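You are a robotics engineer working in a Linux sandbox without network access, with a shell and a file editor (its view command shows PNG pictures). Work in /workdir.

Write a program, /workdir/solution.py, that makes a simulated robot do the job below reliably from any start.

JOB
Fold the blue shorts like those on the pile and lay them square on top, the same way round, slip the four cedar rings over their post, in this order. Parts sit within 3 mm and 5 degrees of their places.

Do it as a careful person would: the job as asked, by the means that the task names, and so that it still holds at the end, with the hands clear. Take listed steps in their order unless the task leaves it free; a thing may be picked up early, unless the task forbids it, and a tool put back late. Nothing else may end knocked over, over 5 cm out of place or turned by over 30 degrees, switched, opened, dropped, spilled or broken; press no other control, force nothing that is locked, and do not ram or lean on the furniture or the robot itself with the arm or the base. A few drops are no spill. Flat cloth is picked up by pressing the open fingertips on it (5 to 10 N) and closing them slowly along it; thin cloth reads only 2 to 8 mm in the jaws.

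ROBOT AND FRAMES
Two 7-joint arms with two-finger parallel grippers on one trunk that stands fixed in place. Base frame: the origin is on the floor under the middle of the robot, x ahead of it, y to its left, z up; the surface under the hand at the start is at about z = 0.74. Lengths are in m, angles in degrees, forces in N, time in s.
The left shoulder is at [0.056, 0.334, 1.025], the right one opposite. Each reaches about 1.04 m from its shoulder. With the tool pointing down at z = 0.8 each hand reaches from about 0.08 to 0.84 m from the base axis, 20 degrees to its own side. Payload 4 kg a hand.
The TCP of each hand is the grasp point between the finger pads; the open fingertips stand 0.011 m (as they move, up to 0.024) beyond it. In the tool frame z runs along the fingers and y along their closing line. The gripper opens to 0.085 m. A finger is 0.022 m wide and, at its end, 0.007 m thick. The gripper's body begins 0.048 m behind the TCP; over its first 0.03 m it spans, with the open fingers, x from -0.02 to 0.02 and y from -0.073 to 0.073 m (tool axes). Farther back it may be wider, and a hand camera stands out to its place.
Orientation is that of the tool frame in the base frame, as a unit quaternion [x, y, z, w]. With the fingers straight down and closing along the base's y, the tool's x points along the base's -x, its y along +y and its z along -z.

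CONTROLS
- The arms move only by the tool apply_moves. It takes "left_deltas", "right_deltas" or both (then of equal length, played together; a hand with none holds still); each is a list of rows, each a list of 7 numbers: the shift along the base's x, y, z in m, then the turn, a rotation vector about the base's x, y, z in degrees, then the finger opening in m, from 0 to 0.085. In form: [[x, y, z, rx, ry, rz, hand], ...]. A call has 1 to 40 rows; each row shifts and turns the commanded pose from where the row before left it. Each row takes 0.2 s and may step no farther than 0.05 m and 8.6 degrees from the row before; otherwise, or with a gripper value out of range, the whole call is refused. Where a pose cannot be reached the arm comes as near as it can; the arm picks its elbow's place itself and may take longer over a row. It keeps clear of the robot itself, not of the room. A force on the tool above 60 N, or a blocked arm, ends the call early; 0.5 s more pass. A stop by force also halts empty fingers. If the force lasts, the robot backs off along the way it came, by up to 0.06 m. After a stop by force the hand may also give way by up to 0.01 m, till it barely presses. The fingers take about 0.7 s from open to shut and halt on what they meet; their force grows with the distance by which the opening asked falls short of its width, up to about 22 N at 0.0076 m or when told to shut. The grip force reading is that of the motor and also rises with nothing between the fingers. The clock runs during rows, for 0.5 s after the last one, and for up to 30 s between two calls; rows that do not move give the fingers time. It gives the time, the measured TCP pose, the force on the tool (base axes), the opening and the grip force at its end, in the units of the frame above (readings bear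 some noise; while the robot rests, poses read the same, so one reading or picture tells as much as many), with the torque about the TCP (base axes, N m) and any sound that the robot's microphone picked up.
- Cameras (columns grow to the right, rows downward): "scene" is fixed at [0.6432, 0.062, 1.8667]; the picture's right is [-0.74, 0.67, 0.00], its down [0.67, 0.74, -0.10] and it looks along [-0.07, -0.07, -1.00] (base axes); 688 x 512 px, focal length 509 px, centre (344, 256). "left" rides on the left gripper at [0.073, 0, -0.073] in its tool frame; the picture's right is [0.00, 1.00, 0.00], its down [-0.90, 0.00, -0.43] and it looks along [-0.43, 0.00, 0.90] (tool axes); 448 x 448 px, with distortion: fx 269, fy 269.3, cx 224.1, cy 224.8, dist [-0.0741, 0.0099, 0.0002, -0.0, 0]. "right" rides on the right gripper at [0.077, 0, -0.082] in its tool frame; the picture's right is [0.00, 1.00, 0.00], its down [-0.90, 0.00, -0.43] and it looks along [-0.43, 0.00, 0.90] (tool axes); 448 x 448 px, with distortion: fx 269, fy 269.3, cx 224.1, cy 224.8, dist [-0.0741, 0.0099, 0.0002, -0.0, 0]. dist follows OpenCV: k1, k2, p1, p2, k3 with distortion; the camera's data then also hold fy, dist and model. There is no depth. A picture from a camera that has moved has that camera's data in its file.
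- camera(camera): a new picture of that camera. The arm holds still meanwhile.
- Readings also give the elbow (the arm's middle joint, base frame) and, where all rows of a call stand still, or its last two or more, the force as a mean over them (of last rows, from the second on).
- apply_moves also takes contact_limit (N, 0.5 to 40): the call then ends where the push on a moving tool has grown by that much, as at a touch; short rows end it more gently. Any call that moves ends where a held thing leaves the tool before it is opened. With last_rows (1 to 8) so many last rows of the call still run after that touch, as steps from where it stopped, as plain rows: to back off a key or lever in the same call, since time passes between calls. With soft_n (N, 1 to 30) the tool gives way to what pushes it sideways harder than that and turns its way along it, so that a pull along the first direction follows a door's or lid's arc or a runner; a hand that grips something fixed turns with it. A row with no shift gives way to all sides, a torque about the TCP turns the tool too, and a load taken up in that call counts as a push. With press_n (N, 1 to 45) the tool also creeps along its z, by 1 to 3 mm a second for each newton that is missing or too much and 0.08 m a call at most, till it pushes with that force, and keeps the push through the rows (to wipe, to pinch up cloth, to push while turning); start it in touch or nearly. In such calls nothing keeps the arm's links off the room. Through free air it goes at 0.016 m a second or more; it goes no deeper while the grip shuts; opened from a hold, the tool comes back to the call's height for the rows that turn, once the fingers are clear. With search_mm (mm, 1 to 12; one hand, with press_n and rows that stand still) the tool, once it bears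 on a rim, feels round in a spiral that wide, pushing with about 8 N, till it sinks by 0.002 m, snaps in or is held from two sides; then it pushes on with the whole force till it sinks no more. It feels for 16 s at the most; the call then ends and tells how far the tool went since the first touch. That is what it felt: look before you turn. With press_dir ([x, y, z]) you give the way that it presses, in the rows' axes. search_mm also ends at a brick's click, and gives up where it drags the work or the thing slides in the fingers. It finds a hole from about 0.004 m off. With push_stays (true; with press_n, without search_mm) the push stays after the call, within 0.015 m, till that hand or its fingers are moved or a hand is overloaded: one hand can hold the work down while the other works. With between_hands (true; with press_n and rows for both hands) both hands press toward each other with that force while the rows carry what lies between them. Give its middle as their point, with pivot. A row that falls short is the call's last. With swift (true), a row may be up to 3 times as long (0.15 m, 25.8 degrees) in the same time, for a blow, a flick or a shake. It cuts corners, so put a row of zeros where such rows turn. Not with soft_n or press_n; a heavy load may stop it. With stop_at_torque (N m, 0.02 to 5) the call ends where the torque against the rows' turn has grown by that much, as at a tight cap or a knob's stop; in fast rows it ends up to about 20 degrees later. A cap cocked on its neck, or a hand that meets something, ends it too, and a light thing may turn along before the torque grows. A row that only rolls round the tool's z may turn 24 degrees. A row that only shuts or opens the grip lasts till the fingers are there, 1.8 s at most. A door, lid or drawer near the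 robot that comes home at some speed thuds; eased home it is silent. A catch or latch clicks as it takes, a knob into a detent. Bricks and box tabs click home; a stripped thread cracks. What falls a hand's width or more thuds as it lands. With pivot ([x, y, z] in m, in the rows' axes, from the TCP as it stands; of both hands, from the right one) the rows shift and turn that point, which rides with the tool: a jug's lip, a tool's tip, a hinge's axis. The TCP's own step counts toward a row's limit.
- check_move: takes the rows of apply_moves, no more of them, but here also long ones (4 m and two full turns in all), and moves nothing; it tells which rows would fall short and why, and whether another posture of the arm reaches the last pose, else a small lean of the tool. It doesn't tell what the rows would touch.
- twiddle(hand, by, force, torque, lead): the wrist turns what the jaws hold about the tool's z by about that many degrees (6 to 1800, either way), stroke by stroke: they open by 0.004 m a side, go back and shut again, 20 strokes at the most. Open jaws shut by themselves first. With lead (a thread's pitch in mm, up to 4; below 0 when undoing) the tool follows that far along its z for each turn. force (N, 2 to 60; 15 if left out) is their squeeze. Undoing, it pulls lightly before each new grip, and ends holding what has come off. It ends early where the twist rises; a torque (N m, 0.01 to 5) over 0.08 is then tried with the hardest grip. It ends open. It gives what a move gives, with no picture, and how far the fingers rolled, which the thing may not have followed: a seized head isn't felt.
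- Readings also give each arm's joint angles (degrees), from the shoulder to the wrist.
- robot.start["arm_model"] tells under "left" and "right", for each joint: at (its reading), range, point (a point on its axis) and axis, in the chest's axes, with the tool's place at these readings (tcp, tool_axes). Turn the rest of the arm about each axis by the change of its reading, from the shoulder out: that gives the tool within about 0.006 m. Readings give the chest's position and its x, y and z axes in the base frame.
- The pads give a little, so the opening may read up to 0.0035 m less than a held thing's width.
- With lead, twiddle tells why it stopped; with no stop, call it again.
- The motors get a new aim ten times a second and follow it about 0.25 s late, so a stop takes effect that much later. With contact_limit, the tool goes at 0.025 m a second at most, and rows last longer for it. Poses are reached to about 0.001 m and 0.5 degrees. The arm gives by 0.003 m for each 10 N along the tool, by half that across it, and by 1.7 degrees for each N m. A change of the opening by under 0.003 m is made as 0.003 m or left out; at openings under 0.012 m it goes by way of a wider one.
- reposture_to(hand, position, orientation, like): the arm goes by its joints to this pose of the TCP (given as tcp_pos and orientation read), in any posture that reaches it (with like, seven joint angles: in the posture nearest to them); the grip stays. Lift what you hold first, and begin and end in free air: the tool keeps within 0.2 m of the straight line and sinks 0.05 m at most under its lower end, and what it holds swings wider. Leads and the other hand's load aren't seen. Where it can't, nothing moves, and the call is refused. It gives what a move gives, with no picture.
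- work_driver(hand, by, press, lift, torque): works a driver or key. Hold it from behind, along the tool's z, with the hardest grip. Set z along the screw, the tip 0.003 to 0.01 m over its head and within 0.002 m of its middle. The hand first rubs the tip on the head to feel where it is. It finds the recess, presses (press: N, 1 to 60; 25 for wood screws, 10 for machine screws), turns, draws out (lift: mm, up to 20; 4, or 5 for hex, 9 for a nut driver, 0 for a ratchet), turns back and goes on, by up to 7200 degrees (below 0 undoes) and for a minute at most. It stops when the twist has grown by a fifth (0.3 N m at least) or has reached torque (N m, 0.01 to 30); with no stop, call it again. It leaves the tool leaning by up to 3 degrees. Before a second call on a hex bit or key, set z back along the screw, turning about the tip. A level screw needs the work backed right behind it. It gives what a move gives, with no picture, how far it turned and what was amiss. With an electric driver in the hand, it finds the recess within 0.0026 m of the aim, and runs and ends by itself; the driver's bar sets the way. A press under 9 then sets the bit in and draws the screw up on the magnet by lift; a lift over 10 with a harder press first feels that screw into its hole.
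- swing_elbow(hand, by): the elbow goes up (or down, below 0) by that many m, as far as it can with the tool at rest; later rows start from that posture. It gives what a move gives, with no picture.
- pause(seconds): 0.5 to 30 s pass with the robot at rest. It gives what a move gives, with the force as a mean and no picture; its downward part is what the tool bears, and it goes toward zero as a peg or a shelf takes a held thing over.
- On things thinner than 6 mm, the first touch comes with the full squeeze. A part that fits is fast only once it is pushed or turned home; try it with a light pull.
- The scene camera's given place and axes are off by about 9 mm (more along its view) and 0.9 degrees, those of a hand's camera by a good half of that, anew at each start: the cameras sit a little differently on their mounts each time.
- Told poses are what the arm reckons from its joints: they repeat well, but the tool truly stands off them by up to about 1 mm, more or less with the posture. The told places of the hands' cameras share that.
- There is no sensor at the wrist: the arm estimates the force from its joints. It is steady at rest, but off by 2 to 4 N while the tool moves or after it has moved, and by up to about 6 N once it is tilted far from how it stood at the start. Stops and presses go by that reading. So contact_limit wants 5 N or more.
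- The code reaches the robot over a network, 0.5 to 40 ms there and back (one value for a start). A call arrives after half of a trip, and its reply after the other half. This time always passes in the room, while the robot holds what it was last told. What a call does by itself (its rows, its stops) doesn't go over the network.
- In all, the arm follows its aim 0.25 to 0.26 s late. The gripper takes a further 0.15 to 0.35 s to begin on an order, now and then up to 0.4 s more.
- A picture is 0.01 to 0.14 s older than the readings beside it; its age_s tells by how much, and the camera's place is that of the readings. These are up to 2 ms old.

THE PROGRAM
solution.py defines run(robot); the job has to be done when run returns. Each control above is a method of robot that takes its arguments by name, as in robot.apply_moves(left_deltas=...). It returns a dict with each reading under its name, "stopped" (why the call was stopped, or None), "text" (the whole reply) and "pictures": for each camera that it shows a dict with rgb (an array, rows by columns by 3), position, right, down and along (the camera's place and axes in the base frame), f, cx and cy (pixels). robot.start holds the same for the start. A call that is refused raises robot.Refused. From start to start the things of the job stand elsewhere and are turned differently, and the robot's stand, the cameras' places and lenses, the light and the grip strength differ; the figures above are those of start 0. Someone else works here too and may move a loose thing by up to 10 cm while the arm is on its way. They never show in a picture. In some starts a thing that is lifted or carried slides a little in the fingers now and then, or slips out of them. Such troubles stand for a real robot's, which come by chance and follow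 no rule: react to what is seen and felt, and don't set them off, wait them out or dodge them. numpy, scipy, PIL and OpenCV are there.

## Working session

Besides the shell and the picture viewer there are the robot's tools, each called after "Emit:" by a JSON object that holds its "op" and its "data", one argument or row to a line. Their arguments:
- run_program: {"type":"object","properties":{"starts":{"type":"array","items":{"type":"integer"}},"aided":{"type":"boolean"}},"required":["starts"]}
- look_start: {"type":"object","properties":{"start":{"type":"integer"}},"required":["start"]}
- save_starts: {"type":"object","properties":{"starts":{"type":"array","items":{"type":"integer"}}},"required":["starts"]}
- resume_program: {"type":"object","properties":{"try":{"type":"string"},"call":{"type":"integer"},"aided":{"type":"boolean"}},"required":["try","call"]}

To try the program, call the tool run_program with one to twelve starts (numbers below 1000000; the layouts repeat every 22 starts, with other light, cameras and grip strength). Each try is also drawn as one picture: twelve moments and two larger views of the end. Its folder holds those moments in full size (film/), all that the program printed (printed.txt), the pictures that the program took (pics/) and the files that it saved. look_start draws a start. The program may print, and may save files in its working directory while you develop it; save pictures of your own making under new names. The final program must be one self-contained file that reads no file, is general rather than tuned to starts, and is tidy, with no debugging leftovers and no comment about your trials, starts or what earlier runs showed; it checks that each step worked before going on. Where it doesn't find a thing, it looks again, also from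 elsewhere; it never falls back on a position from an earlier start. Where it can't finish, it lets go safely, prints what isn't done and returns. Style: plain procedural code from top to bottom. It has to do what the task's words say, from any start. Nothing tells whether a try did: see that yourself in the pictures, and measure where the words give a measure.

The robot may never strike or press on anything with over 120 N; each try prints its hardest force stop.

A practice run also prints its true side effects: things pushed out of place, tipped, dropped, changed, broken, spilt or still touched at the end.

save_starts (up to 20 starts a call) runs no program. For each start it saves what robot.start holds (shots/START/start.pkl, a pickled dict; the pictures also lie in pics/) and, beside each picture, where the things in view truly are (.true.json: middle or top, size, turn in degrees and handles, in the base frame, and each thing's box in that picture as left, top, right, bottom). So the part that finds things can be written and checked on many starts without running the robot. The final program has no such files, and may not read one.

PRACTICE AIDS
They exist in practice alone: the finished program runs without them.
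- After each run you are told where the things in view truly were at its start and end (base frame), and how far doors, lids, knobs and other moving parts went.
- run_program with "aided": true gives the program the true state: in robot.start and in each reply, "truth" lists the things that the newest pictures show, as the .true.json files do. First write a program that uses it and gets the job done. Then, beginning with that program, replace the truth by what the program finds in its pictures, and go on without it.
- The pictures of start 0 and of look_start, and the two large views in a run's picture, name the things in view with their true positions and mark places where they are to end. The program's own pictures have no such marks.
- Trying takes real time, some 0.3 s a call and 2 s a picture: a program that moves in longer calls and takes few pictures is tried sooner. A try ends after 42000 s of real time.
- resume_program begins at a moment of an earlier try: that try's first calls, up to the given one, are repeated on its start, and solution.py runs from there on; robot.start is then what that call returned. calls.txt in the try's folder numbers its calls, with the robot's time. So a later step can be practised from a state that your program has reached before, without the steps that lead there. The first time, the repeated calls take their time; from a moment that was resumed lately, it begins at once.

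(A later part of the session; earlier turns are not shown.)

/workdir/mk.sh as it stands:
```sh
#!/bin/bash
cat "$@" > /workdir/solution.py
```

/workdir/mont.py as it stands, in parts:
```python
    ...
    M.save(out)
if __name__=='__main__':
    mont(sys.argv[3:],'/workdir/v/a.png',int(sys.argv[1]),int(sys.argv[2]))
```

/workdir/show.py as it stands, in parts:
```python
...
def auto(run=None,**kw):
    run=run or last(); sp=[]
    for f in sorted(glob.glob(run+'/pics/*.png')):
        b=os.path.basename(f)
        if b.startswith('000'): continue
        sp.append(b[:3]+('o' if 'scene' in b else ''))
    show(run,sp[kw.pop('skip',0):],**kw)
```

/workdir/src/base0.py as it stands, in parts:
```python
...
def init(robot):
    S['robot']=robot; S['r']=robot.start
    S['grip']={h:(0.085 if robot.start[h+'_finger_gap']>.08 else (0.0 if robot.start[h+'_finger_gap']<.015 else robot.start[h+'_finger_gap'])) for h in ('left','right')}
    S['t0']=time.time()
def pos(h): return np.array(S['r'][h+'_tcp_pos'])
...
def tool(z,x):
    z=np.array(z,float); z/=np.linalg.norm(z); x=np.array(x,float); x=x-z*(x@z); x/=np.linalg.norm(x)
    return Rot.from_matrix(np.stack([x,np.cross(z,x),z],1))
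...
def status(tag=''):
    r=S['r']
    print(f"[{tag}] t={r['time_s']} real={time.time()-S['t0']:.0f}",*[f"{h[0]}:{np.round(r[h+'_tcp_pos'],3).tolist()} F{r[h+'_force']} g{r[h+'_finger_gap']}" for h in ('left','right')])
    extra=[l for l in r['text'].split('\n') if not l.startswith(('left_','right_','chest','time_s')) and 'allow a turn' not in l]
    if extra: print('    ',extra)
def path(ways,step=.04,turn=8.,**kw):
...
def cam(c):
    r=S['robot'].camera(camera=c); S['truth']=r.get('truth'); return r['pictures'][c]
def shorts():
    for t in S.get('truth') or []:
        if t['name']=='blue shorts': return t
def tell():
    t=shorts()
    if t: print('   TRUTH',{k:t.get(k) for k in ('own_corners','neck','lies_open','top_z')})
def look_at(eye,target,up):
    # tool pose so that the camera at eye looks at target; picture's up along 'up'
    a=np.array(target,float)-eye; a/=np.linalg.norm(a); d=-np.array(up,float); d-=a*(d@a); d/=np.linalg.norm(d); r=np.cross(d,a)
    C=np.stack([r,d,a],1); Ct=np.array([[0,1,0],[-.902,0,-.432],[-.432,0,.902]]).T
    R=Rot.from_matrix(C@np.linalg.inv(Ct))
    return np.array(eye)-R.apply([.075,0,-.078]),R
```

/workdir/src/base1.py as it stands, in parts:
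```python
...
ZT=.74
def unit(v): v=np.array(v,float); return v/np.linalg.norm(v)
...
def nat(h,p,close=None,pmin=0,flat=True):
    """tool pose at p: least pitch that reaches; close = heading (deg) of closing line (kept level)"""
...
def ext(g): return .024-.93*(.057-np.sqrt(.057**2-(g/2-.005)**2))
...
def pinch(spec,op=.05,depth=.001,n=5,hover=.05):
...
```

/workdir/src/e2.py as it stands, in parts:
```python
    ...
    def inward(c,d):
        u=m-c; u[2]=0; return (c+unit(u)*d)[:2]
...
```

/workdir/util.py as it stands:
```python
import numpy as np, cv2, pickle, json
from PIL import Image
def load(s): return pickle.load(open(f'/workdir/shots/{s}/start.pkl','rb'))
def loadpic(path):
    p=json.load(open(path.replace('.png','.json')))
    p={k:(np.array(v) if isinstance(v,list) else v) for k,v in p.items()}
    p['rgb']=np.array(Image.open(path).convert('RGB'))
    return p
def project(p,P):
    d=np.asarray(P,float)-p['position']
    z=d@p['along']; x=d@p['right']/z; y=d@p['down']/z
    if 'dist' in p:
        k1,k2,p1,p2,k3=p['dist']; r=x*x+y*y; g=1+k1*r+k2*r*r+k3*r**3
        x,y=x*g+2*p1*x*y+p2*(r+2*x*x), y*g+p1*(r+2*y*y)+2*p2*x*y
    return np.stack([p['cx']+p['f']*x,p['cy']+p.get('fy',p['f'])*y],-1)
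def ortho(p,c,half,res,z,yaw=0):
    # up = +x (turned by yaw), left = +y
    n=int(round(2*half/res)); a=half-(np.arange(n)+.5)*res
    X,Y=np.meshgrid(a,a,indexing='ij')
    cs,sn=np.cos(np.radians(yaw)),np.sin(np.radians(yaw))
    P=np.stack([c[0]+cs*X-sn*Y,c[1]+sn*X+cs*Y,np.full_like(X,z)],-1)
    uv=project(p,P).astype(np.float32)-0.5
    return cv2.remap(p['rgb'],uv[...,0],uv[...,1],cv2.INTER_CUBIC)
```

Emit:
{"op": "resume_program", "data": {
  "try": "runs/007_start11",
  "call": 27,
  "aided": true
}}

```text
start 11: the program ran to its end; ended at 75 s after 15 calls; force stops 0; side effects: garden shorts is still touched; picture: runs/008_start11/film.png
truly, at the start (base frame, m): blue shorts middle [0.687, -0.011, 0.766], its own corners (two of the hem, then the upper outer ends) [[0.717, 0.064, 0.741], [0.719, -0.112, 0.741], [0.683, 0.0, 0.761], [0.713, 0.009, 0.768]], the middle of its top edge [0.73, 0.059, 0.764], 21% lying open; ring post middle [0.757, 0.383, 0.782], turned -147.0 degrees; cedar ring middle [0.489, 0.225, 0.747], turned -121.0 degrees; cedar ring middle [0.625, 0.481, 0.747], turned -3.0 degrees; cedar ring middle [0.537, -0.319, 0.747], turned -75.0 degrees; cedar ring middle [0.492, -0.492, 0.747], turned 117.0 degrees
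truly, at the end (base frame, m): blue shorts middle [0.749, -0.069, 0.783], its own corners (two of the hem, then the upper outer ends) [[0.701, -0.012, 0.915], [0.509, -0.246, 0.742], [0.963, -0.113, 0.746], [0.821, 0.019, 0.761]], the middle of its top edge [0.956, 0.054, 0.755], 45% lying open; ring post middle [0.757, 0.383, 0.782], turned -147.0 degrees; cedar ring middle [0.49, 0.225, 0.747], turned -121.0 degrees; cedar ring middle [0.625, 0.481, 0.747], turned -3.0 degrees; cedar ring middle [0.537, -0.319, 0.747], turned -75.0 degrees; cedar ring middle [0.492, -0.492, 0.747], turned 117.0 degrees; folded shorts middle [0.828, -0.416, 0.764], turned -100.0 degrees; folded shorts middle [0.824, -0.407, 0.748], turned -102.0 degrees
[pressed] t=51.4 real=14 l:[0.716, 0.302, 0.765] F[-1.8, 0.8, 3.7] g0.0408 r:[0.602, -0.51, 1.0] F[-1.7, 0.3, 0.1] g0.0404
[pinched] t=52.9 real=40 l:[0.717, 0.302, 0.767] F[0.2, 0.7, 5.1] g0.0024 r:[0.602, -0.51, 1.0] F[-1.7, 0.4, 0.1] g0.0404
[over] t=59.2 real=136 l:[0.722, -0.189, 0.776] F[-0.1, 0.4, 0.3] g0.0024 r:[0.602, -0.51, 1.0] F[-1.6, 0.7, 0.4] g0.0404
[away] t=64.7 real=177 l:[0.549, 0.45, 1.001] F[-1.0, 0.0, -1.1] g0.0404 r:[0.602, -0.51, 1.0] F[-1.5, 0.6, -0.1] g0.0404
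   TRUTH {'own_corners': [[0.756, -0.009, 0.762], [0.509, -0.246, 0.742], [0.963, -0.113, 0.746], [0.814, 0.016, 0.763]], 'neck': [0.956, 0.054, 0.757], 'lies_open': 0.46, 'top_z': 0.785}
[pressed] t=69.8 real=193 l:[0.549, 0.449, 1.001] F[-1.0, 0.7, -0.6] g0.0404 r:[0.695, -0.081, 0.768] F[-1.0, -0.9, 3.6] g0.0504
[pinched] t=72.3 real=238 l:[0.549, 0.449, 1.001] F[-1.0, 0.6, -0.6] g0.0404 r:[0.696, -0.08, 0.77] F[-2.2, -0.4, 5.5] g0.0024
[up] t=75.0 real=278 l:[0.549, 0.449, 1.001] F[-0.5, 0.5, -0.1] g0.0404 r:[0.693, -0.082, 0.997] F[-0.8, 0.1, -1.1] g0.0024
     ['right hand out of reach, approached as far as the arm can: row 7 (row 7: joint 4 at its end (1 is at the shoulder); short by 0.023 m and 0.0 degrees)']
   TRUTH {'own_corners': [[0.702, -0.013, 0.915], [0.509, -0.246, 0.742], [0.963, -0.113, 0.746], [0.821, 0.019, 0.761]], 'neck': [0.956, 0.054, 0.755], 'lies_open': 0.45, 'top_z': 0.988}
```

```bash
cd /workdir; d=$(ls -d runs/* | tail -1); ls $d/pics | grep png; tail -n 16 $d/calls.txt; rm v/a.png; python3 -c "
from show import *
auto(skip=1,size=480)"
```

```text
037_scene.png
042_right.png
043_scene.png
047_scene.png
054_scene.png
055_left.png
056_right.png
27 48.7 s camera
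28 51.4 s apply_moves
29 52.9 s apply_moves
30 55.7 s apply_moves
31 55.7 s camera
32 55.7 s camera
33 59.2 s apply_moves
34 64.7 s apply_moves
35 64.8 s camera
36 68.7 s apply_moves
37 69.8 s apply_moves
38 72.3 s apply_moves
39 75.0 s apply_moves
40 75.0 s camera
41 75.1 s camera
42 75.1 s camera
```

View /workdir/v/a.png

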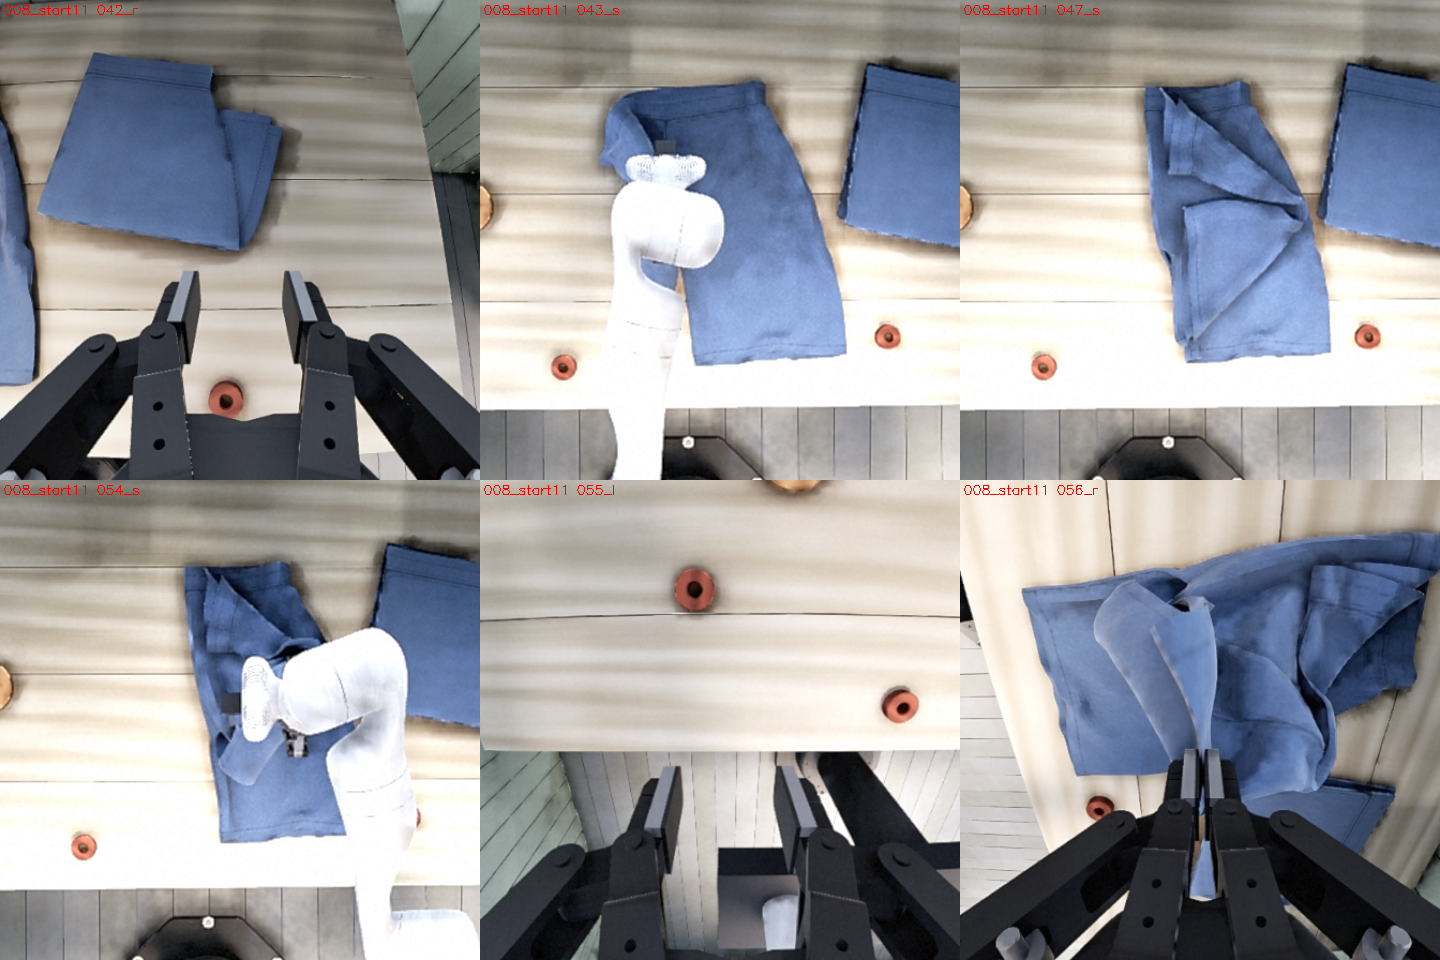

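```bash
cd /workdir; cat >> src/base1.py <<'E'
def sweep(h,edge,inward,xdir,bite=.032,op=.055,tilt=6,zb=ZT,n=4,press=-.001):
    """outer finger sweeps the edge toward the inner finger, which stays put"""
    d=np.array([inward[0],inward[1],0.]); t=np.radians(tilt)
    z=d*np.sin(t)-np.array([0,0,np.cos(t)])
    xd=np.array([-d[1],d[0],0]); xd=xd if xd@np.array(xdir)>0 else -xd
    R=tool(z,xd); y=d*np.cos(t)+np.array([0,0,np.sin(t)])
    def at(g):
        outer=np.array([edge[0],edge[1],zb+press])+d*(bite-g)
        return outer+y*(g/2+.004)-d*.004-z*ext(g)
    path({h:[(at(op)+[0,0,.05],R,op)]})
    path({h:[(at(op)+[0,0,.008],R,op,2),(at(op),R,op,1)]}); status('pressed')
    gs=np.linspace(op,.012,n+1)[1:]
    path({h:[(at(g),R,g) for g in gs]+[(None,None,0,1)]}); status('swept')
    return R
E
cat > src/e5.py <<'E'
def run(robot):
    init(robot); cam('scene'); t=shorts()
    O=np.array(t['own_corners'])[:,:2]; W1,W2=O[2],O[3]
    u=unit(W2-W1); d=np.array([-u[1],u[0]]); hd=np.degrees(np.arctan2(u[1],u[0]))
    pinch({'left':(W2-u*.02+d*.018,hd+15),'right':(W1+u*.02+d*.018,hd)},op=.04)
    sep=.308; yc=.0
    L=[];Rr=[]
    for k,(c,a) in enumerate([([.68,-.1,.9],45),([.6,-.05,1.1],65),([.48,yc,1.24],85),([.35,yc,1.22],90),([.35,yc,.98],90),([.45,yc,.86],90),([.66,yc,.772],90)]):
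        v=np.array([np.cos(np.radians(a)),np.sin(np.radians(a)),0])*sep/2
        L.append((c+v,nat('left',c+v,a))); Rr.append((c-v,nat('right',c-v,a)))
    path({'left':L,'right':Rr}); status('laid')
    path({'right':[(None,None,.04,1),(pos('right')+[0,0,.06],),(np.array([.55,-.5,.95]),)]}); status('away')
    cam('scene');tell()
    W=[]; r=sep/2-.004
    for a in np.radians([15,35,60,90,120,145,165,180]):
        p=np.array([.66,yc+.004+r*np.cos(a),.775+.8*r*np.sin(a)]); W.append((p,nat('left',p,90)))
    path({'left':W}); status('over')
    path({'left':[(None,None,.04,1),(pos('left')+[0,-.02,.04],),(np.array([.5,.4,.95]),nat('left',[.5,.4,.95],90))]}); status('away')
    cam('scene');tell(); t=shorts(); O=np.array(t['own_corners'])
    R=sweep('right',[min(O[2,0],O[3,0])-.002,yc-.125],[-1,0],[0,1,0])
    cam('right')
    p=pos('right')
    P,RL=look_at(np.array([.40,.25,1.05]),[.8,-.15,1.0],[0,0,1])
    path({'right':[(p+[0,0,.1],),([.72,-.14,1.08],tool([1,0,-1],[0,1,0])),([.80,-.16,1.27],tool([1,0,-.4],[0,1,0]))]}); status('up')
    cam('scene');tell();cam('right')
    path({'left':[([.55,.3,1.05],tool([.7,-1,-.3],[0,0,1]))]})
    cam('left');tell()
E
./mk.sh src/base0.py src/base1.py src/e5.py
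```

```text
(no output)
```

Emit:
{"op": "resume_program", "data": {
  "try": "runs/006_start11",
  "call": 16,
  "aided": true
}}

```text
start 11: the program ran to its end; ended at 71 s after 18 calls; force stops 0; side effects: garden shorts on the floor; picture: runs/009_start11/film.png
truly, at the start (base frame, m): blue shorts middle [0.687, -0.011, 0.766], its own corners (two of the hem, then the upper outer ends) [[0.717, 0.064, 0.741], [0.719, -0.112, 0.741], [0.683, 0.0, 0.761], [0.713, 0.009, 0.768]], the middle of its top edge [0.73, 0.059, 0.764], 21% lying open; ring post middle [0.757, 0.383, 0.782], turned -147.0 degrees; cedar ring middle [0.489, 0.225, 0.747], turned -121.0 degrees; cedar ring middle [0.625, 0.481, 0.747], turned -3.0 degrees; cedar ring middle [0.537, -0.319, 0.747], turned -75.0 degrees; cedar ring middle [0.492, -0.492, 0.747], turned 117.0 degrees
truly, at the end (base frame, m): blue shorts middle [0.364, -0.089, 0.025], its own corners (two of the hem, then the upper outer ends) [[0.446, -0.063, 0.001], [0.45, -0.225, 0.002], [0.288, -0.166, 0.018], [0.244, 0.041, 0.044]], the middle of its top edge [0.269, 0.004, 0.034], 24% lying open; ring post middle [0.757, 0.383, 0.782], turned -147.0 degrees; cedar ring middle [0.489, 0.225, 0.747], turned -121.0 degrees; cedar ring middle [0.625, 0.481, 0.747], turned -3.0 degrees; cedar ring middle [0.537, -0.319, 0.747], turned -75.0 degrees; cedar ring middle [0.492, -0.492, 0.747], turned 117.0 degrees
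[pressed] t=31.7 real=21 l:[0.837, -0.032, 0.769] F[-0.2, 0.4, 3.9] g0.0396 r:[0.57, -0.2, 0.766] F[-2.2, 0.4, 6.9] g0.04
[pinched] t=33.5 real=56 l:[0.835, -0.036, 0.77] F[-4.8, -1.5, 7.8] g0.0088 r:[0.574, -0.199, 0.767] F[2.6, 2.7, 7.5] g0.0104
[laid] t=41.4 real=191 l:[0.66, 0.154, 0.769] F[-4.1, -3.8, 6.7] g0.0088 r:[0.655, -0.152, 0.769] F[-3.1, 4.0, 2.9] g0.0068
[away] t=46.0 real=276 l:[0.661, 0.155, 0.769] F[-3.5, -1.8, 6.4] g0.0088 r:[0.551, -0.504, 0.948] F[-1.1, -0.3, 0.1] g0.04
   TRUTH {'own_corners': [[0.393, 0.241, 0.538], [0.421, -0.232, 0.525], [0.666, -0.161, 0.743], [0.674, 0.16, 0.744]], 'neck': [0.657, 0.008, 0.742], 'lies_open': 0.49, 'top_z': 0.767}
[over] t=49.4 real=325 l:[0.661, -0.143, 0.772] F[-1.3, 0.2, 1.9] g0.0084 r:[0.551, -0.503, 0.948] F[-0.6, 0.2, -0.7] g0.04
[away] t=55.0 real=421 l:[0.5, 0.4, 0.949] F[-0.5, 0.3, -0.8] g0.0404 r:[0.551, -0.503, 0.948] F[-0.6, -0.3, 1.0] g0.04
   TRUTH {'own_corners': [[0.446, -0.063, 0.001], [0.45, -0.225, 0.002], [0.288, -0.166, 0.018], [0.244, 0.041, 0.044]], 'neck': [0.269, 0.004, 0.034], 'lies_open': 0.24, 'top_z': 0.079}
[pressed] t=60.2 real=500 l:[0.5, 0.399, 0.948] F[-0.7, 1.1, -1.0] g0.0404 r:[0.239, -0.125, 0.763] F[-1.1, 0.4, 0.2] g0.0556
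[swept] t=62.5 real=535 l:[0.5, 0.399, 0.948] F[-0.7, 1.1, -1.0] g0.0404 r:[0.219, -0.126, 0.764] F[0.0, -0.8, 0.2] g0.0
[up] t=67.8 real=618 l:[0.5, 0.399, 0.948] F[-0.5, 1.6, -0.8] g0.0404 r:[0.8, -0.16, 1.271] F[-2.1, 0.6, 0.4] g0.0
   TRUTH {'own_corners': [[0.446, -0.063, 0.001], [0.45, -0.225, 0.002], [0.288, -0.166, 0.018], [0.244, 0.041, 0.044]], 'neck': [0.269, 0.004, 0.034], 'lies_open': 0.24, 'top_z': 0.079}
   TRUTH {'own_corners': [[0.446, -0.063, 0.001], [0.45, -0.225, 0.002], [0.288, -0.166, 0.018], [0.244, 0.041, 0.044]], 'neck': [0.269, 0.004, 0.034], 'lies_open': 0.24, 'top_z': 0.079}
```

```bash
cd /workdir; d=$(ls -d runs/* | tail -1); tail -n 22 $d/calls.txt | tr '\n' ';'; rm v/a.png; python3 -c "
from show import *
auto(skip=1,size=450,c=(.62,-.05),half=.33)"
```

```text
13 18.1 s camera;14 22.8 s apply_moves;15 27.2 s apply_moves;16 27.2 s camera;17 27.3 s camera;18 31.7 s apply_moves;19 33.5 s apply_moves;20 41.4 s apply_moves;21 46.0 s apply_moves;22 46.0 s camera;23 49.4 s apply_moves;24 55.0 s apply_moves;25 55.1 s camera;26 58.4 s apply_moves;27 60.2 s apply_moves;28 62.5 s apply_moves;29 62.5 s camera;30 67.8 s apply_moves;31 67.8 s camera;32 67.9 s camera;33 70.9 s apply_moves;34 70.9 s camera;
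```

View /workdir/v/a.png

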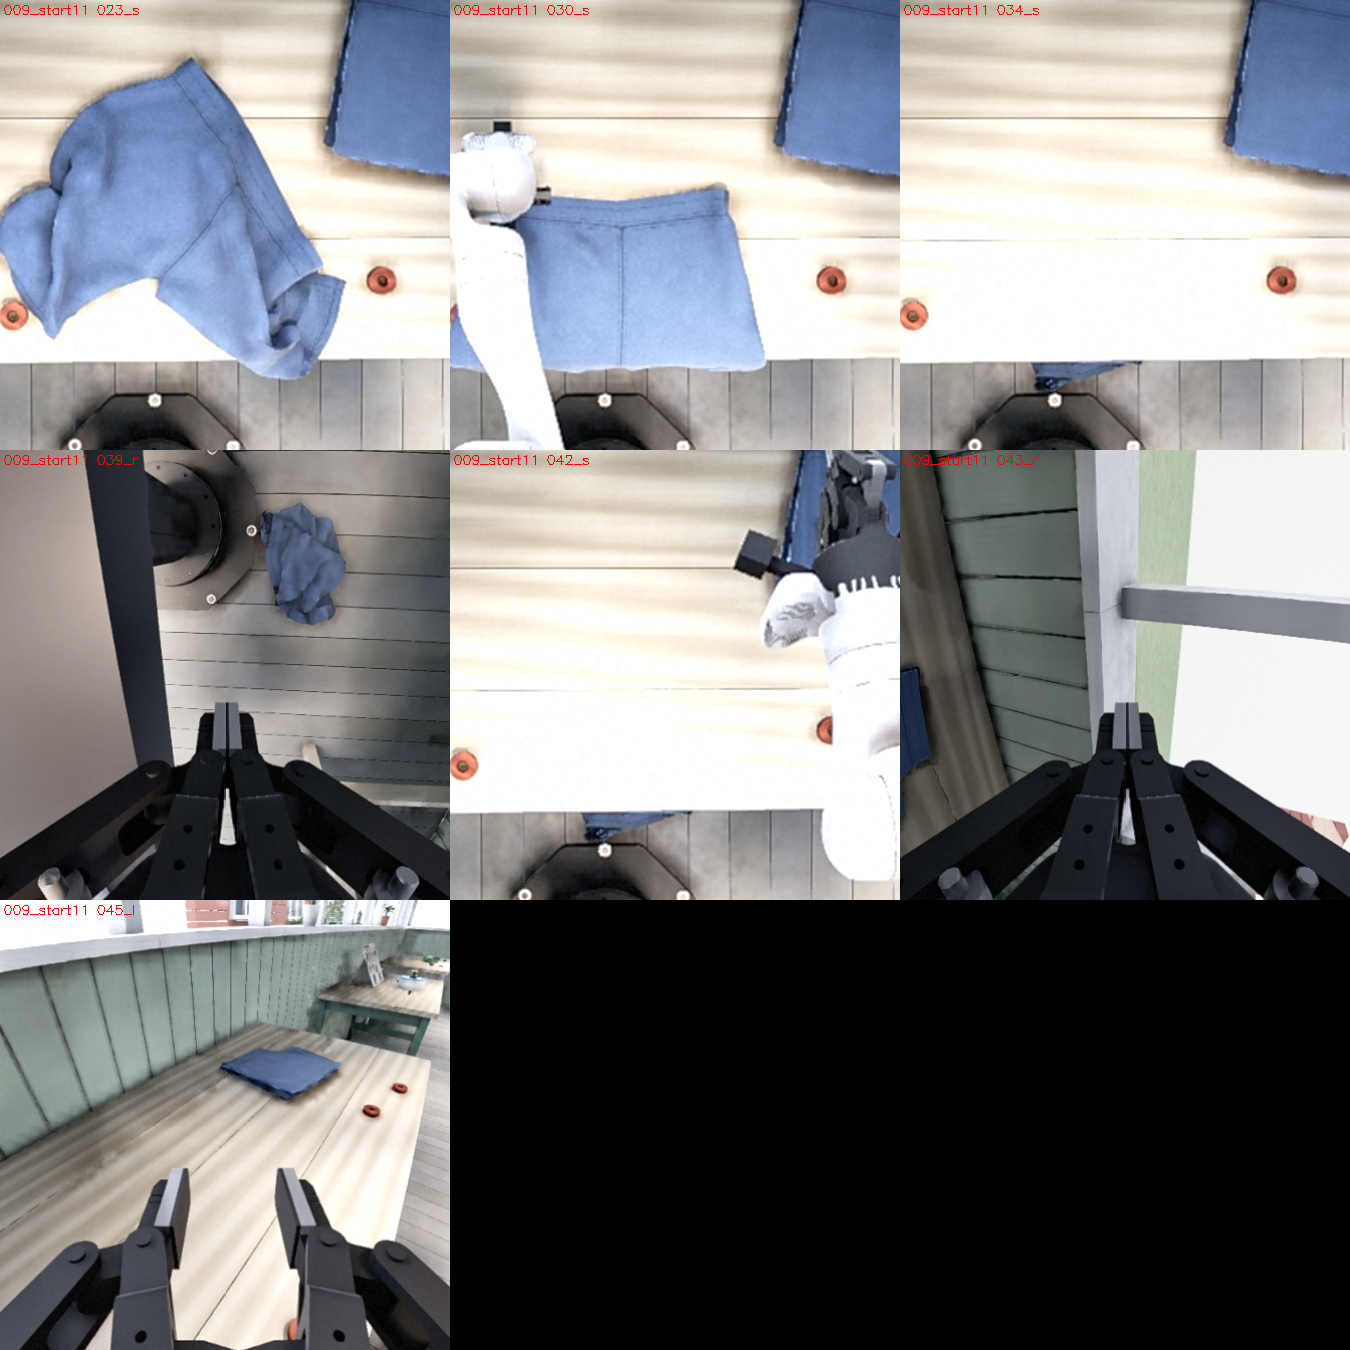

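```bash
cd /workdir; cat > src/e6.py <<'E'
def fast(ways): return path(ways,step=.12,turn=22,swift=True)
def run(robot):
    init(robot); cam('scene'); t=shorts()
    O=np.array(t['own_corners'])[:,:2]; W1,W2=O[2],O[3]
    u=unit(W2-W1); d=np.array([-u[1],u[0]]); hd=np.degrees(np.arctan2(u[1],u[0]))
    pinch({'left':(W2-u*.02+d*.018,hd+15),'right':(W1+u*.02+d*.018,hd)},op=.04)
    sep=.308; a0=25
    ua=np.array([np.cos(np.radians(a0)),np.sin(np.radians(a0)),0]); dl=np.array([-ua[1],ua[0],0])
    c1=np.array([.76,-.09,.774])
    L=[];Rr=[]
    for k,(c,a) in enumerate([([.70,-.07,.9],30),([.66,.05,1.1],30),(c1+dl*.3+[0,0,.46],a0),(c1+dl*.43+[0,0,.46],a0),(c1+dl*.3+[0,0,.28],a0),(c1+dl*.15+[0,0,.12],a0),(c1,a0)]):
        v=np.array([np.cos(np.radians(a)),np.sin(np.radians(a)),0])*sep/2
        L.append((c+v,nat('left',c+v,a+25))); Rr.append((c-v,nat('right',c-v,a+(60 if 0<k<5 else 25))))
    path({'left':L,'right':Rr},step=.05); status('laid')
    path({'right':[(None,None,.04,1),(pos('right')+[0,0,.05],)]});fast({'right':[(np.array([.5,-.55,.95]),)]}); status('away')
    cam('scene');tell()
    W=[]; r=sep/2-.004
    for a in np.radians([15,35,60,90,120,145,165,180]):
        p=c1+ua*(.004+r*np.cos(a))+[0,0,.003+.8*r*np.sin(a)]; W.append((p,nat('left',p,a0+25-20*a/np.pi)))
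    path({'left':W},step=.05); status('over')
    path({'left':[(None,None,.04,1),(pos('left')-ua*.02+[0,0,.04],)]});fast({'left':[(np.array([.45,.45,.95]),nat('left',[.45,.45,.95],90))]}); status('away')
    cam('scene');tell(); t=shorts(); O=np.array(t['own_corners']); N=np.array(t['neck'])
    if O[:,2].min()<.7: return
    uu=unit((O[2]-N)[:2]); dd=np.array([uu[1],-uu[0]])
    e=N[:2]+uu*.125
    R=sweep('right',e,dd,[1,0,0])
    cam('right')
    p=pos('right')
    path({'right':[(p+[0,0.03,.1],),([.66,.03,1.06],Rot.from_euler('y',-35,degrees=True)*R),([.68,.0,1.27],Rot.from_euler('y',-60,degrees=True)*R)]},step=.05); status('up')
    fast({'left':[([.60,.33,1.05],tool([.3,-1,0.3],[0,0,1]))]})
    cam('left');cam('scene');tell();cam('right')
E
./mk.sh src/base0.py src/base1.py src/e6.py
```

```text
(no output)
```

Emit:
{"op": "resume_program", "data": {
  "try": "runs/006_start11",
  "call": 16,
  "aided": true
}}

```text
start 11: the program ran to its end; ended at 53 s after 11 calls; force stops 0; side effects: none; picture: runs/010_start11/film.png
truly, at the start (base frame, m): blue shorts middle [0.687, -0.011, 0.766], its own corners (two of the hem, then the upper outer ends) [[0.717, 0.064, 0.741], [0.719, -0.112, 0.741], [0.683, 0.0, 0.761], [0.713, 0.009, 0.768]], the middle of its top edge [0.73, 0.059, 0.764], 21% lying open; ring post middle [0.757, 0.383, 0.782], turned -147.0 degrees; cedar ring middle [0.489, 0.225, 0.747], turned -121.0 degrees; cedar ring middle [0.625, 0.481, 0.747], turned -3.0 degrees; cedar ring middle [0.537, -0.319, 0.747], turned -75.0 degrees; cedar ring middle [0.492, -0.492, 0.747], turned 117.0 degrees
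truly, at the end (base frame, m): blue shorts middle [0.629, 0.039, 0.743], its own corners (two of the hem, then the upper outer ends) [[0.902, 0.198, 0.749], [0.393, 0.159, 0.62], [0.617, -0.184, 0.741], [0.632, -0.175, 0.769]], the middle of its top edge [0.763, -0.112, 0.755], 65% lying open; ring post middle [0.757, 0.383, 0.782], turned -147.0 degrees; cedar ring middle [0.489, 0.225, 0.747], turned -121.0 degrees; cedar ring middle [0.625, 0.481, 0.747], turned -3.0 degrees; cedar ring middle [0.537, -0.319, 0.747], turned -75.0 degrees; cedar ring middle [0.492, -0.492, 0.747], turned 117.0 degrees; folded shorts middle [0.828, -0.416, 0.764], turned -100.0 degrees; folded shorts middle [0.824, -0.407, 0.748], turned -102.0 degrees
[pressed] t=31.7 real=17 l:[0.837, -0.032, 0.769] F[-0.2, 0.4, 3.9] g0.0396 r:[0.57, -0.2, 0.766] F[-2.2, 0.4, 6.9] g0.04
[pinched] t=33.5 real=40 l:[0.835, -0.036, 0.77] F[-4.8, -1.5, 7.8] g0.0088 r:[0.574, -0.199, 0.767] F[2.6, 2.7, 7.5] g0.0104
[laid] t=40.4 real=170 l:[0.897, -0.026, 0.77] F[-7.8, -0.8, 2.1] g0.0088 r:[0.62, -0.154, 0.772] F[5.8, 2.6, 1.0] g0.0064
[away] t=45.2 real=347 l:[0.9, -0.02, 0.769] F[-1.1, -0.2, 2.8] g0.0088 r:[0.5, -0.55, 0.951] F[-0.7, -0.2, 0.3] g0.0404
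   TRUTH {'own_corners': [[0.795, 0.397, 0.765], [0.391, 0.159, 0.621], [0.623, -0.178, 0.742], [0.924, -0.036, 0.756]], 'neck': [0.773, -0.108, 0.743], 'lies_open': 0.84, 'top_z': 0.773}
[over] t=48.3 real=429 l:[0.628, -0.151, 0.776] F[0.0, -1.0, 1.6] g0.0088 r:[0.5, -0.55, 0.951] F[-0.1, -0.2, 0.3] g0.0404
[away] t=53.2 real=484 l:[0.448, 0.45, 0.95] F[0.3, 0.4, -0.4] g0.0408 r:[0.5, -0.55, 0.951] F[-0.5, -0.4, 1.0] g0.0404
   TRUTH {'own_corners': [[0.902, 0.198, 0.749], [0.393, 0.159, 0.62], [0.617, -0.184, 0.741], [0.632, -0.175, 0.769]], 'neck': [0.763, -0.112, 0.755], 'lies_open': 0.65, 'top_z': 0.784}
```

```bash
cd /workdir; d=$(ls -d runs/* | tail -1); tail -n 22 $d/calls.txt | tr '\n' ';'; rm v/a.png; python3 -c "
from show import *
auto(skip=2,size=450,c=(.68,.05),half=.35)"
```

```text
6 11.4 s camera;7 11.4 s camera;8 15.3 s apply_moves;9 15.3 s camera;10 15.3 s camera;11 15.4 s camera;12 18.1 s apply_moves;13 18.1 s camera;14 22.8 s apply_moves;15 27.2 s apply_moves;16 27.2 s camera;17 27.3 s camera;18 31.7 s apply_moves;19 33.5 s apply_moves;20 40.4 s apply_moves;21 43.0 s apply_moves;22 45.2 s apply_moves;23 45.2 s camera;24 48.3 s apply_moves;25 50.8 s apply_moves;26 53.2 s apply_moves;27 53.2 s camera;
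```

View /workdir/v/a.png

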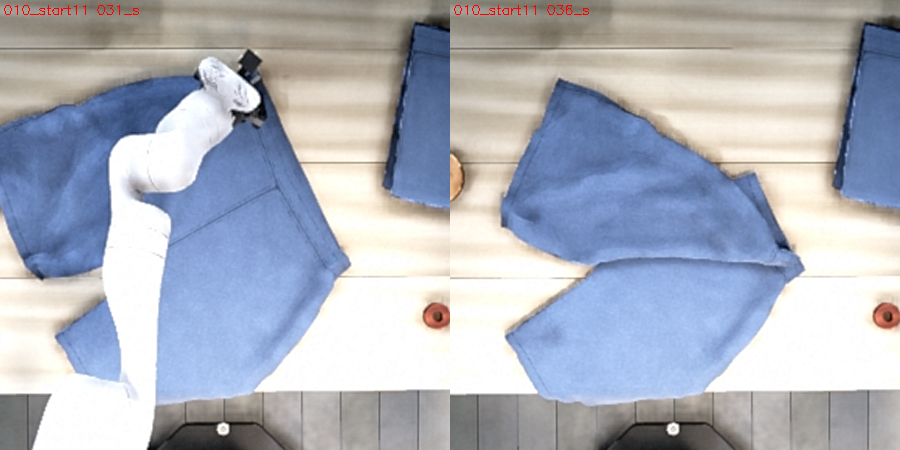

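```bash
cd /workdir; cat > tab.py <<'E'
from util import *
ZT=.74
def sample(p,P):
    d=P-p['position']; front=(d@p['along'])>.55*np.linalg.norm(d,axis=-1)
    uv=project(p,np.where(front[...,None],P,p['position']+p['along'])).astype(np.float32)-.5
    h,w=p['rgb'].shape[:2]
    ok=front&(uv[...,0]>1)&(uv[...,0]<w-2)&(uv[...,1]>1)&(uv[...,1]<h-2)
    return cv2.remap(p['rgb'],uv[...,0],uv[...,1],cv2.INTER_LINEAR).astype(np.float32),ok
def wood(rgb):
    s=rgb.sum(-1)+30
    return np.clip((rgb[...,0]-rgb[...,2])/s*25,-1,1.5)+np.log(s)
def edge_scores(pics,n,offs,along):
    t=np.array([-n[1],n[0]])
    P=offs[:,None,None]*n+along[None,:,None]*t; P=np.dstack([P,np.full(P.shape[:2],ZT)])
    tot=np.zeros(len(offs))
    for p in pics:
        rgb,ok=sample(p,P); w=wood(rgb); ok&=rgb.max(-1)>45
        g=np.zeros_like(w); g[2:-2]=np.where(ok[4:]&ok[:-4],np.clip(w[4:]-w[:-4],-.6,.6),0)
        tot+=g.sum(1)
    return tot
def front_edge(pics):
    best=(-1,)
    offs=np.arange(.3,.62,.004)
    for a in np.arange(-70,70.1,1.):
        n=np.array([np.cos(np.radians(a)),np.sin(np.radians(a))])
        sc=edge_scores(pics,n,offs,np.arange(-.7,.7,.02)); sc=np.convolve(sc,[1,2,3,2,1],'same')
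        k=sc.argmax()
        if sc[k]>best[0]: best=(sc[k],a,offs[k])
    return best
if __name__=='__main__':
  for s in range(24):
    pics=list(load(s)['pictures'].values())
    sc,a,u0=front_edge(pics)
    n=np.array([np.cos(np.radians(a)),np.sin(np.radians(a))]); t=np.array([-n[1],n[0]])
    ends=[]
    for sg in (1,-1):
        offs=np.arange(-1.3,-.3,.004); e=edge_scores(pics,sg*t,offs,-sg*(u0+np.arange(.02,.6,.02))); k=e.argmax(); ends.append((round(sg*offs[k],3),round(e[k],1)))
    T=json.load(open(f'shots/{s}/pics/000_scene.true.json'))['things']
    pile=None
    for c in ('scene','right','left'):
        for x in json.load(open(f'shots/{s}/pics/000_{c}.true.json'))['things']:
            if x['name']=='folded shorts' and x['centre'][2]>.76: pile=x
    f=lambda p:(round(float(np.dot(p[:2],n)-u0),2),round(float(np.dot(p[:2],t)),2))
    print(s,int(sc),a,round(u0,3),[(float(x),float(y)) for x,y in ends],'heap',f(T[0]['centre']),'post',f(T[1]['centre']),'pile',pile and (f(pile['centre']),pile['yaw']+90-a))
E
time python3 tab.py
```

```text
0 384 -1.0 0.44 [(-0.74, 13.0), (0.356, 2.5)] heap (0.21, 0.01) post (0.22, 0.27) pile None
1 423 0.0 0.472 [(-0.34, 4.0), (0.704, 2.0)] heap (0.25, -0.12) post (0.09, 0.24) pile None
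2 459 44.0 0.56 [(-0.756, 1.9), (0.82, 8.4)] heap (0.24, 0.09) post (0.22, 0.29) pile None
3 625 -45.0 0.516 [(-0.388, 1.2), (0.896, 18.6)] heap (0.22, 0.11) post (0.17, 0.53) pile None
4 484 0.0 0.416 [(-0.42, 1.2), (0.56, 2.4)] heap (0.22, 0.29) post (0.12, 0.73) pile ((0.31, -0.08), np.float64(7.0))
5 565 0.0 0.416 [(-0.772, 5.3), (0.828, 2.9)] heap (0.26, 0.06) post (0.12, 0.5) pile None
6 401 1.0 0.424 [(-0.356, 2.4), (0.876, 14.4)] heap (0.24, 0.08) post (0.34, 0.29) pile ((0.39, -0.36), np.float64(14.0))
7 429 44.0 0.52 [(-0.748, 9.6), (0.84, 4.8)] heap (0.28, 0.11) post (0.09, 0.45) pile None
8 329 0.0 0.42 [(-0.428, 1.7), (0.688, 8.7)] heap (0.24, -0.1) post (0.25, 0.29) pile ((0.31, -0.45), np.float64(10.0))
9 613 -1.0 0.46 [(-0.856, 4.2), (0.768, 8.9)] heap (0.27, -0.03) post (0.27, 0.4) pile None
10 423 -45.0 0.504 [(-0.448, 3.7), (0.756, 7.7)] heap (0.22, 0.01) post (0.27, 0.3) pile None
11 314 -4.0 0.492 [(-0.692, 8.3), (0.92, 6.4)] heap (0.19, 0.04) post (0.24, 0.43) pile None
12 429 0.0 0.42 [(-0.32, 3.9), (0.764, 11.4)] heap (0.26, -0.01) post (0.3, 0.31) pile None
13 475 45.0 0.568 [(-0.628, 6.3), (0.376, 1.3)] heap (0.21, -0.02) post (0.27, 0.46) pile None
14 424 45.0 0.5 [(-0.928, 4.2), (0.332, 3.6)] heap (0.27, -0.07) post (0.28, 0.21) pile None
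15 516 1.0 0.42 [(-0.316, 15.3), (0.456, 1.3)] heap (0.25, -0.06) post (0.28, 0.12) pile None
16 438 1.0 0.42 [(-0.928, 12.6), (0.668, 7.2)] heap (0.23, -0.11) post (0.13, 0.17) pile ((0.3, -0.44), np.float64(20.0))
17 547 0.0 0.424 [(-0.336, 7.1), (0.44, 5.2)] heap (0.29, -0.07) post (0.18, 0.38) pile None
18 393 1.0 0.428 [(-0.32, 4.2), (0.52, 1.1)] heap (0.24, -0.07) post (0.18, 0.11) pile None
19 424 0.0 0.42 [(-0.34, 6.9), (0.716, 15.6)] heap (0.25, -0.1) post (0.11, 0.29) pile None
20 252 -44.0 0.516 [(-0.396, 1.0), (0.824, 24.3)] heap (0.29, 0.02) post (0.37, 0.42) pile ((0.34, -0.3), np.float64(-1.0))
21 454 0.0 0.42 [(-0.448, 2.2), (0.328, 4.9)] heap (0.25, 0.08) post (0.15, 0.33) pile ((0.29, -0.33), np.float64(-2.0))
22 469 0.0 0.424 [(-0.46, 2.6), (0.336, 4.4)] heap (0.23, -0.0) post (0.24, 0.26) pile None
23 489 0.0 0.46 [(-0.888, 17.4), (0.684, 16.7)] heap (0.26, -0.12) post (0.1, 0.24) pile None
real	0m9.382s
user	0m8.745s
sys	0m0.136s
```

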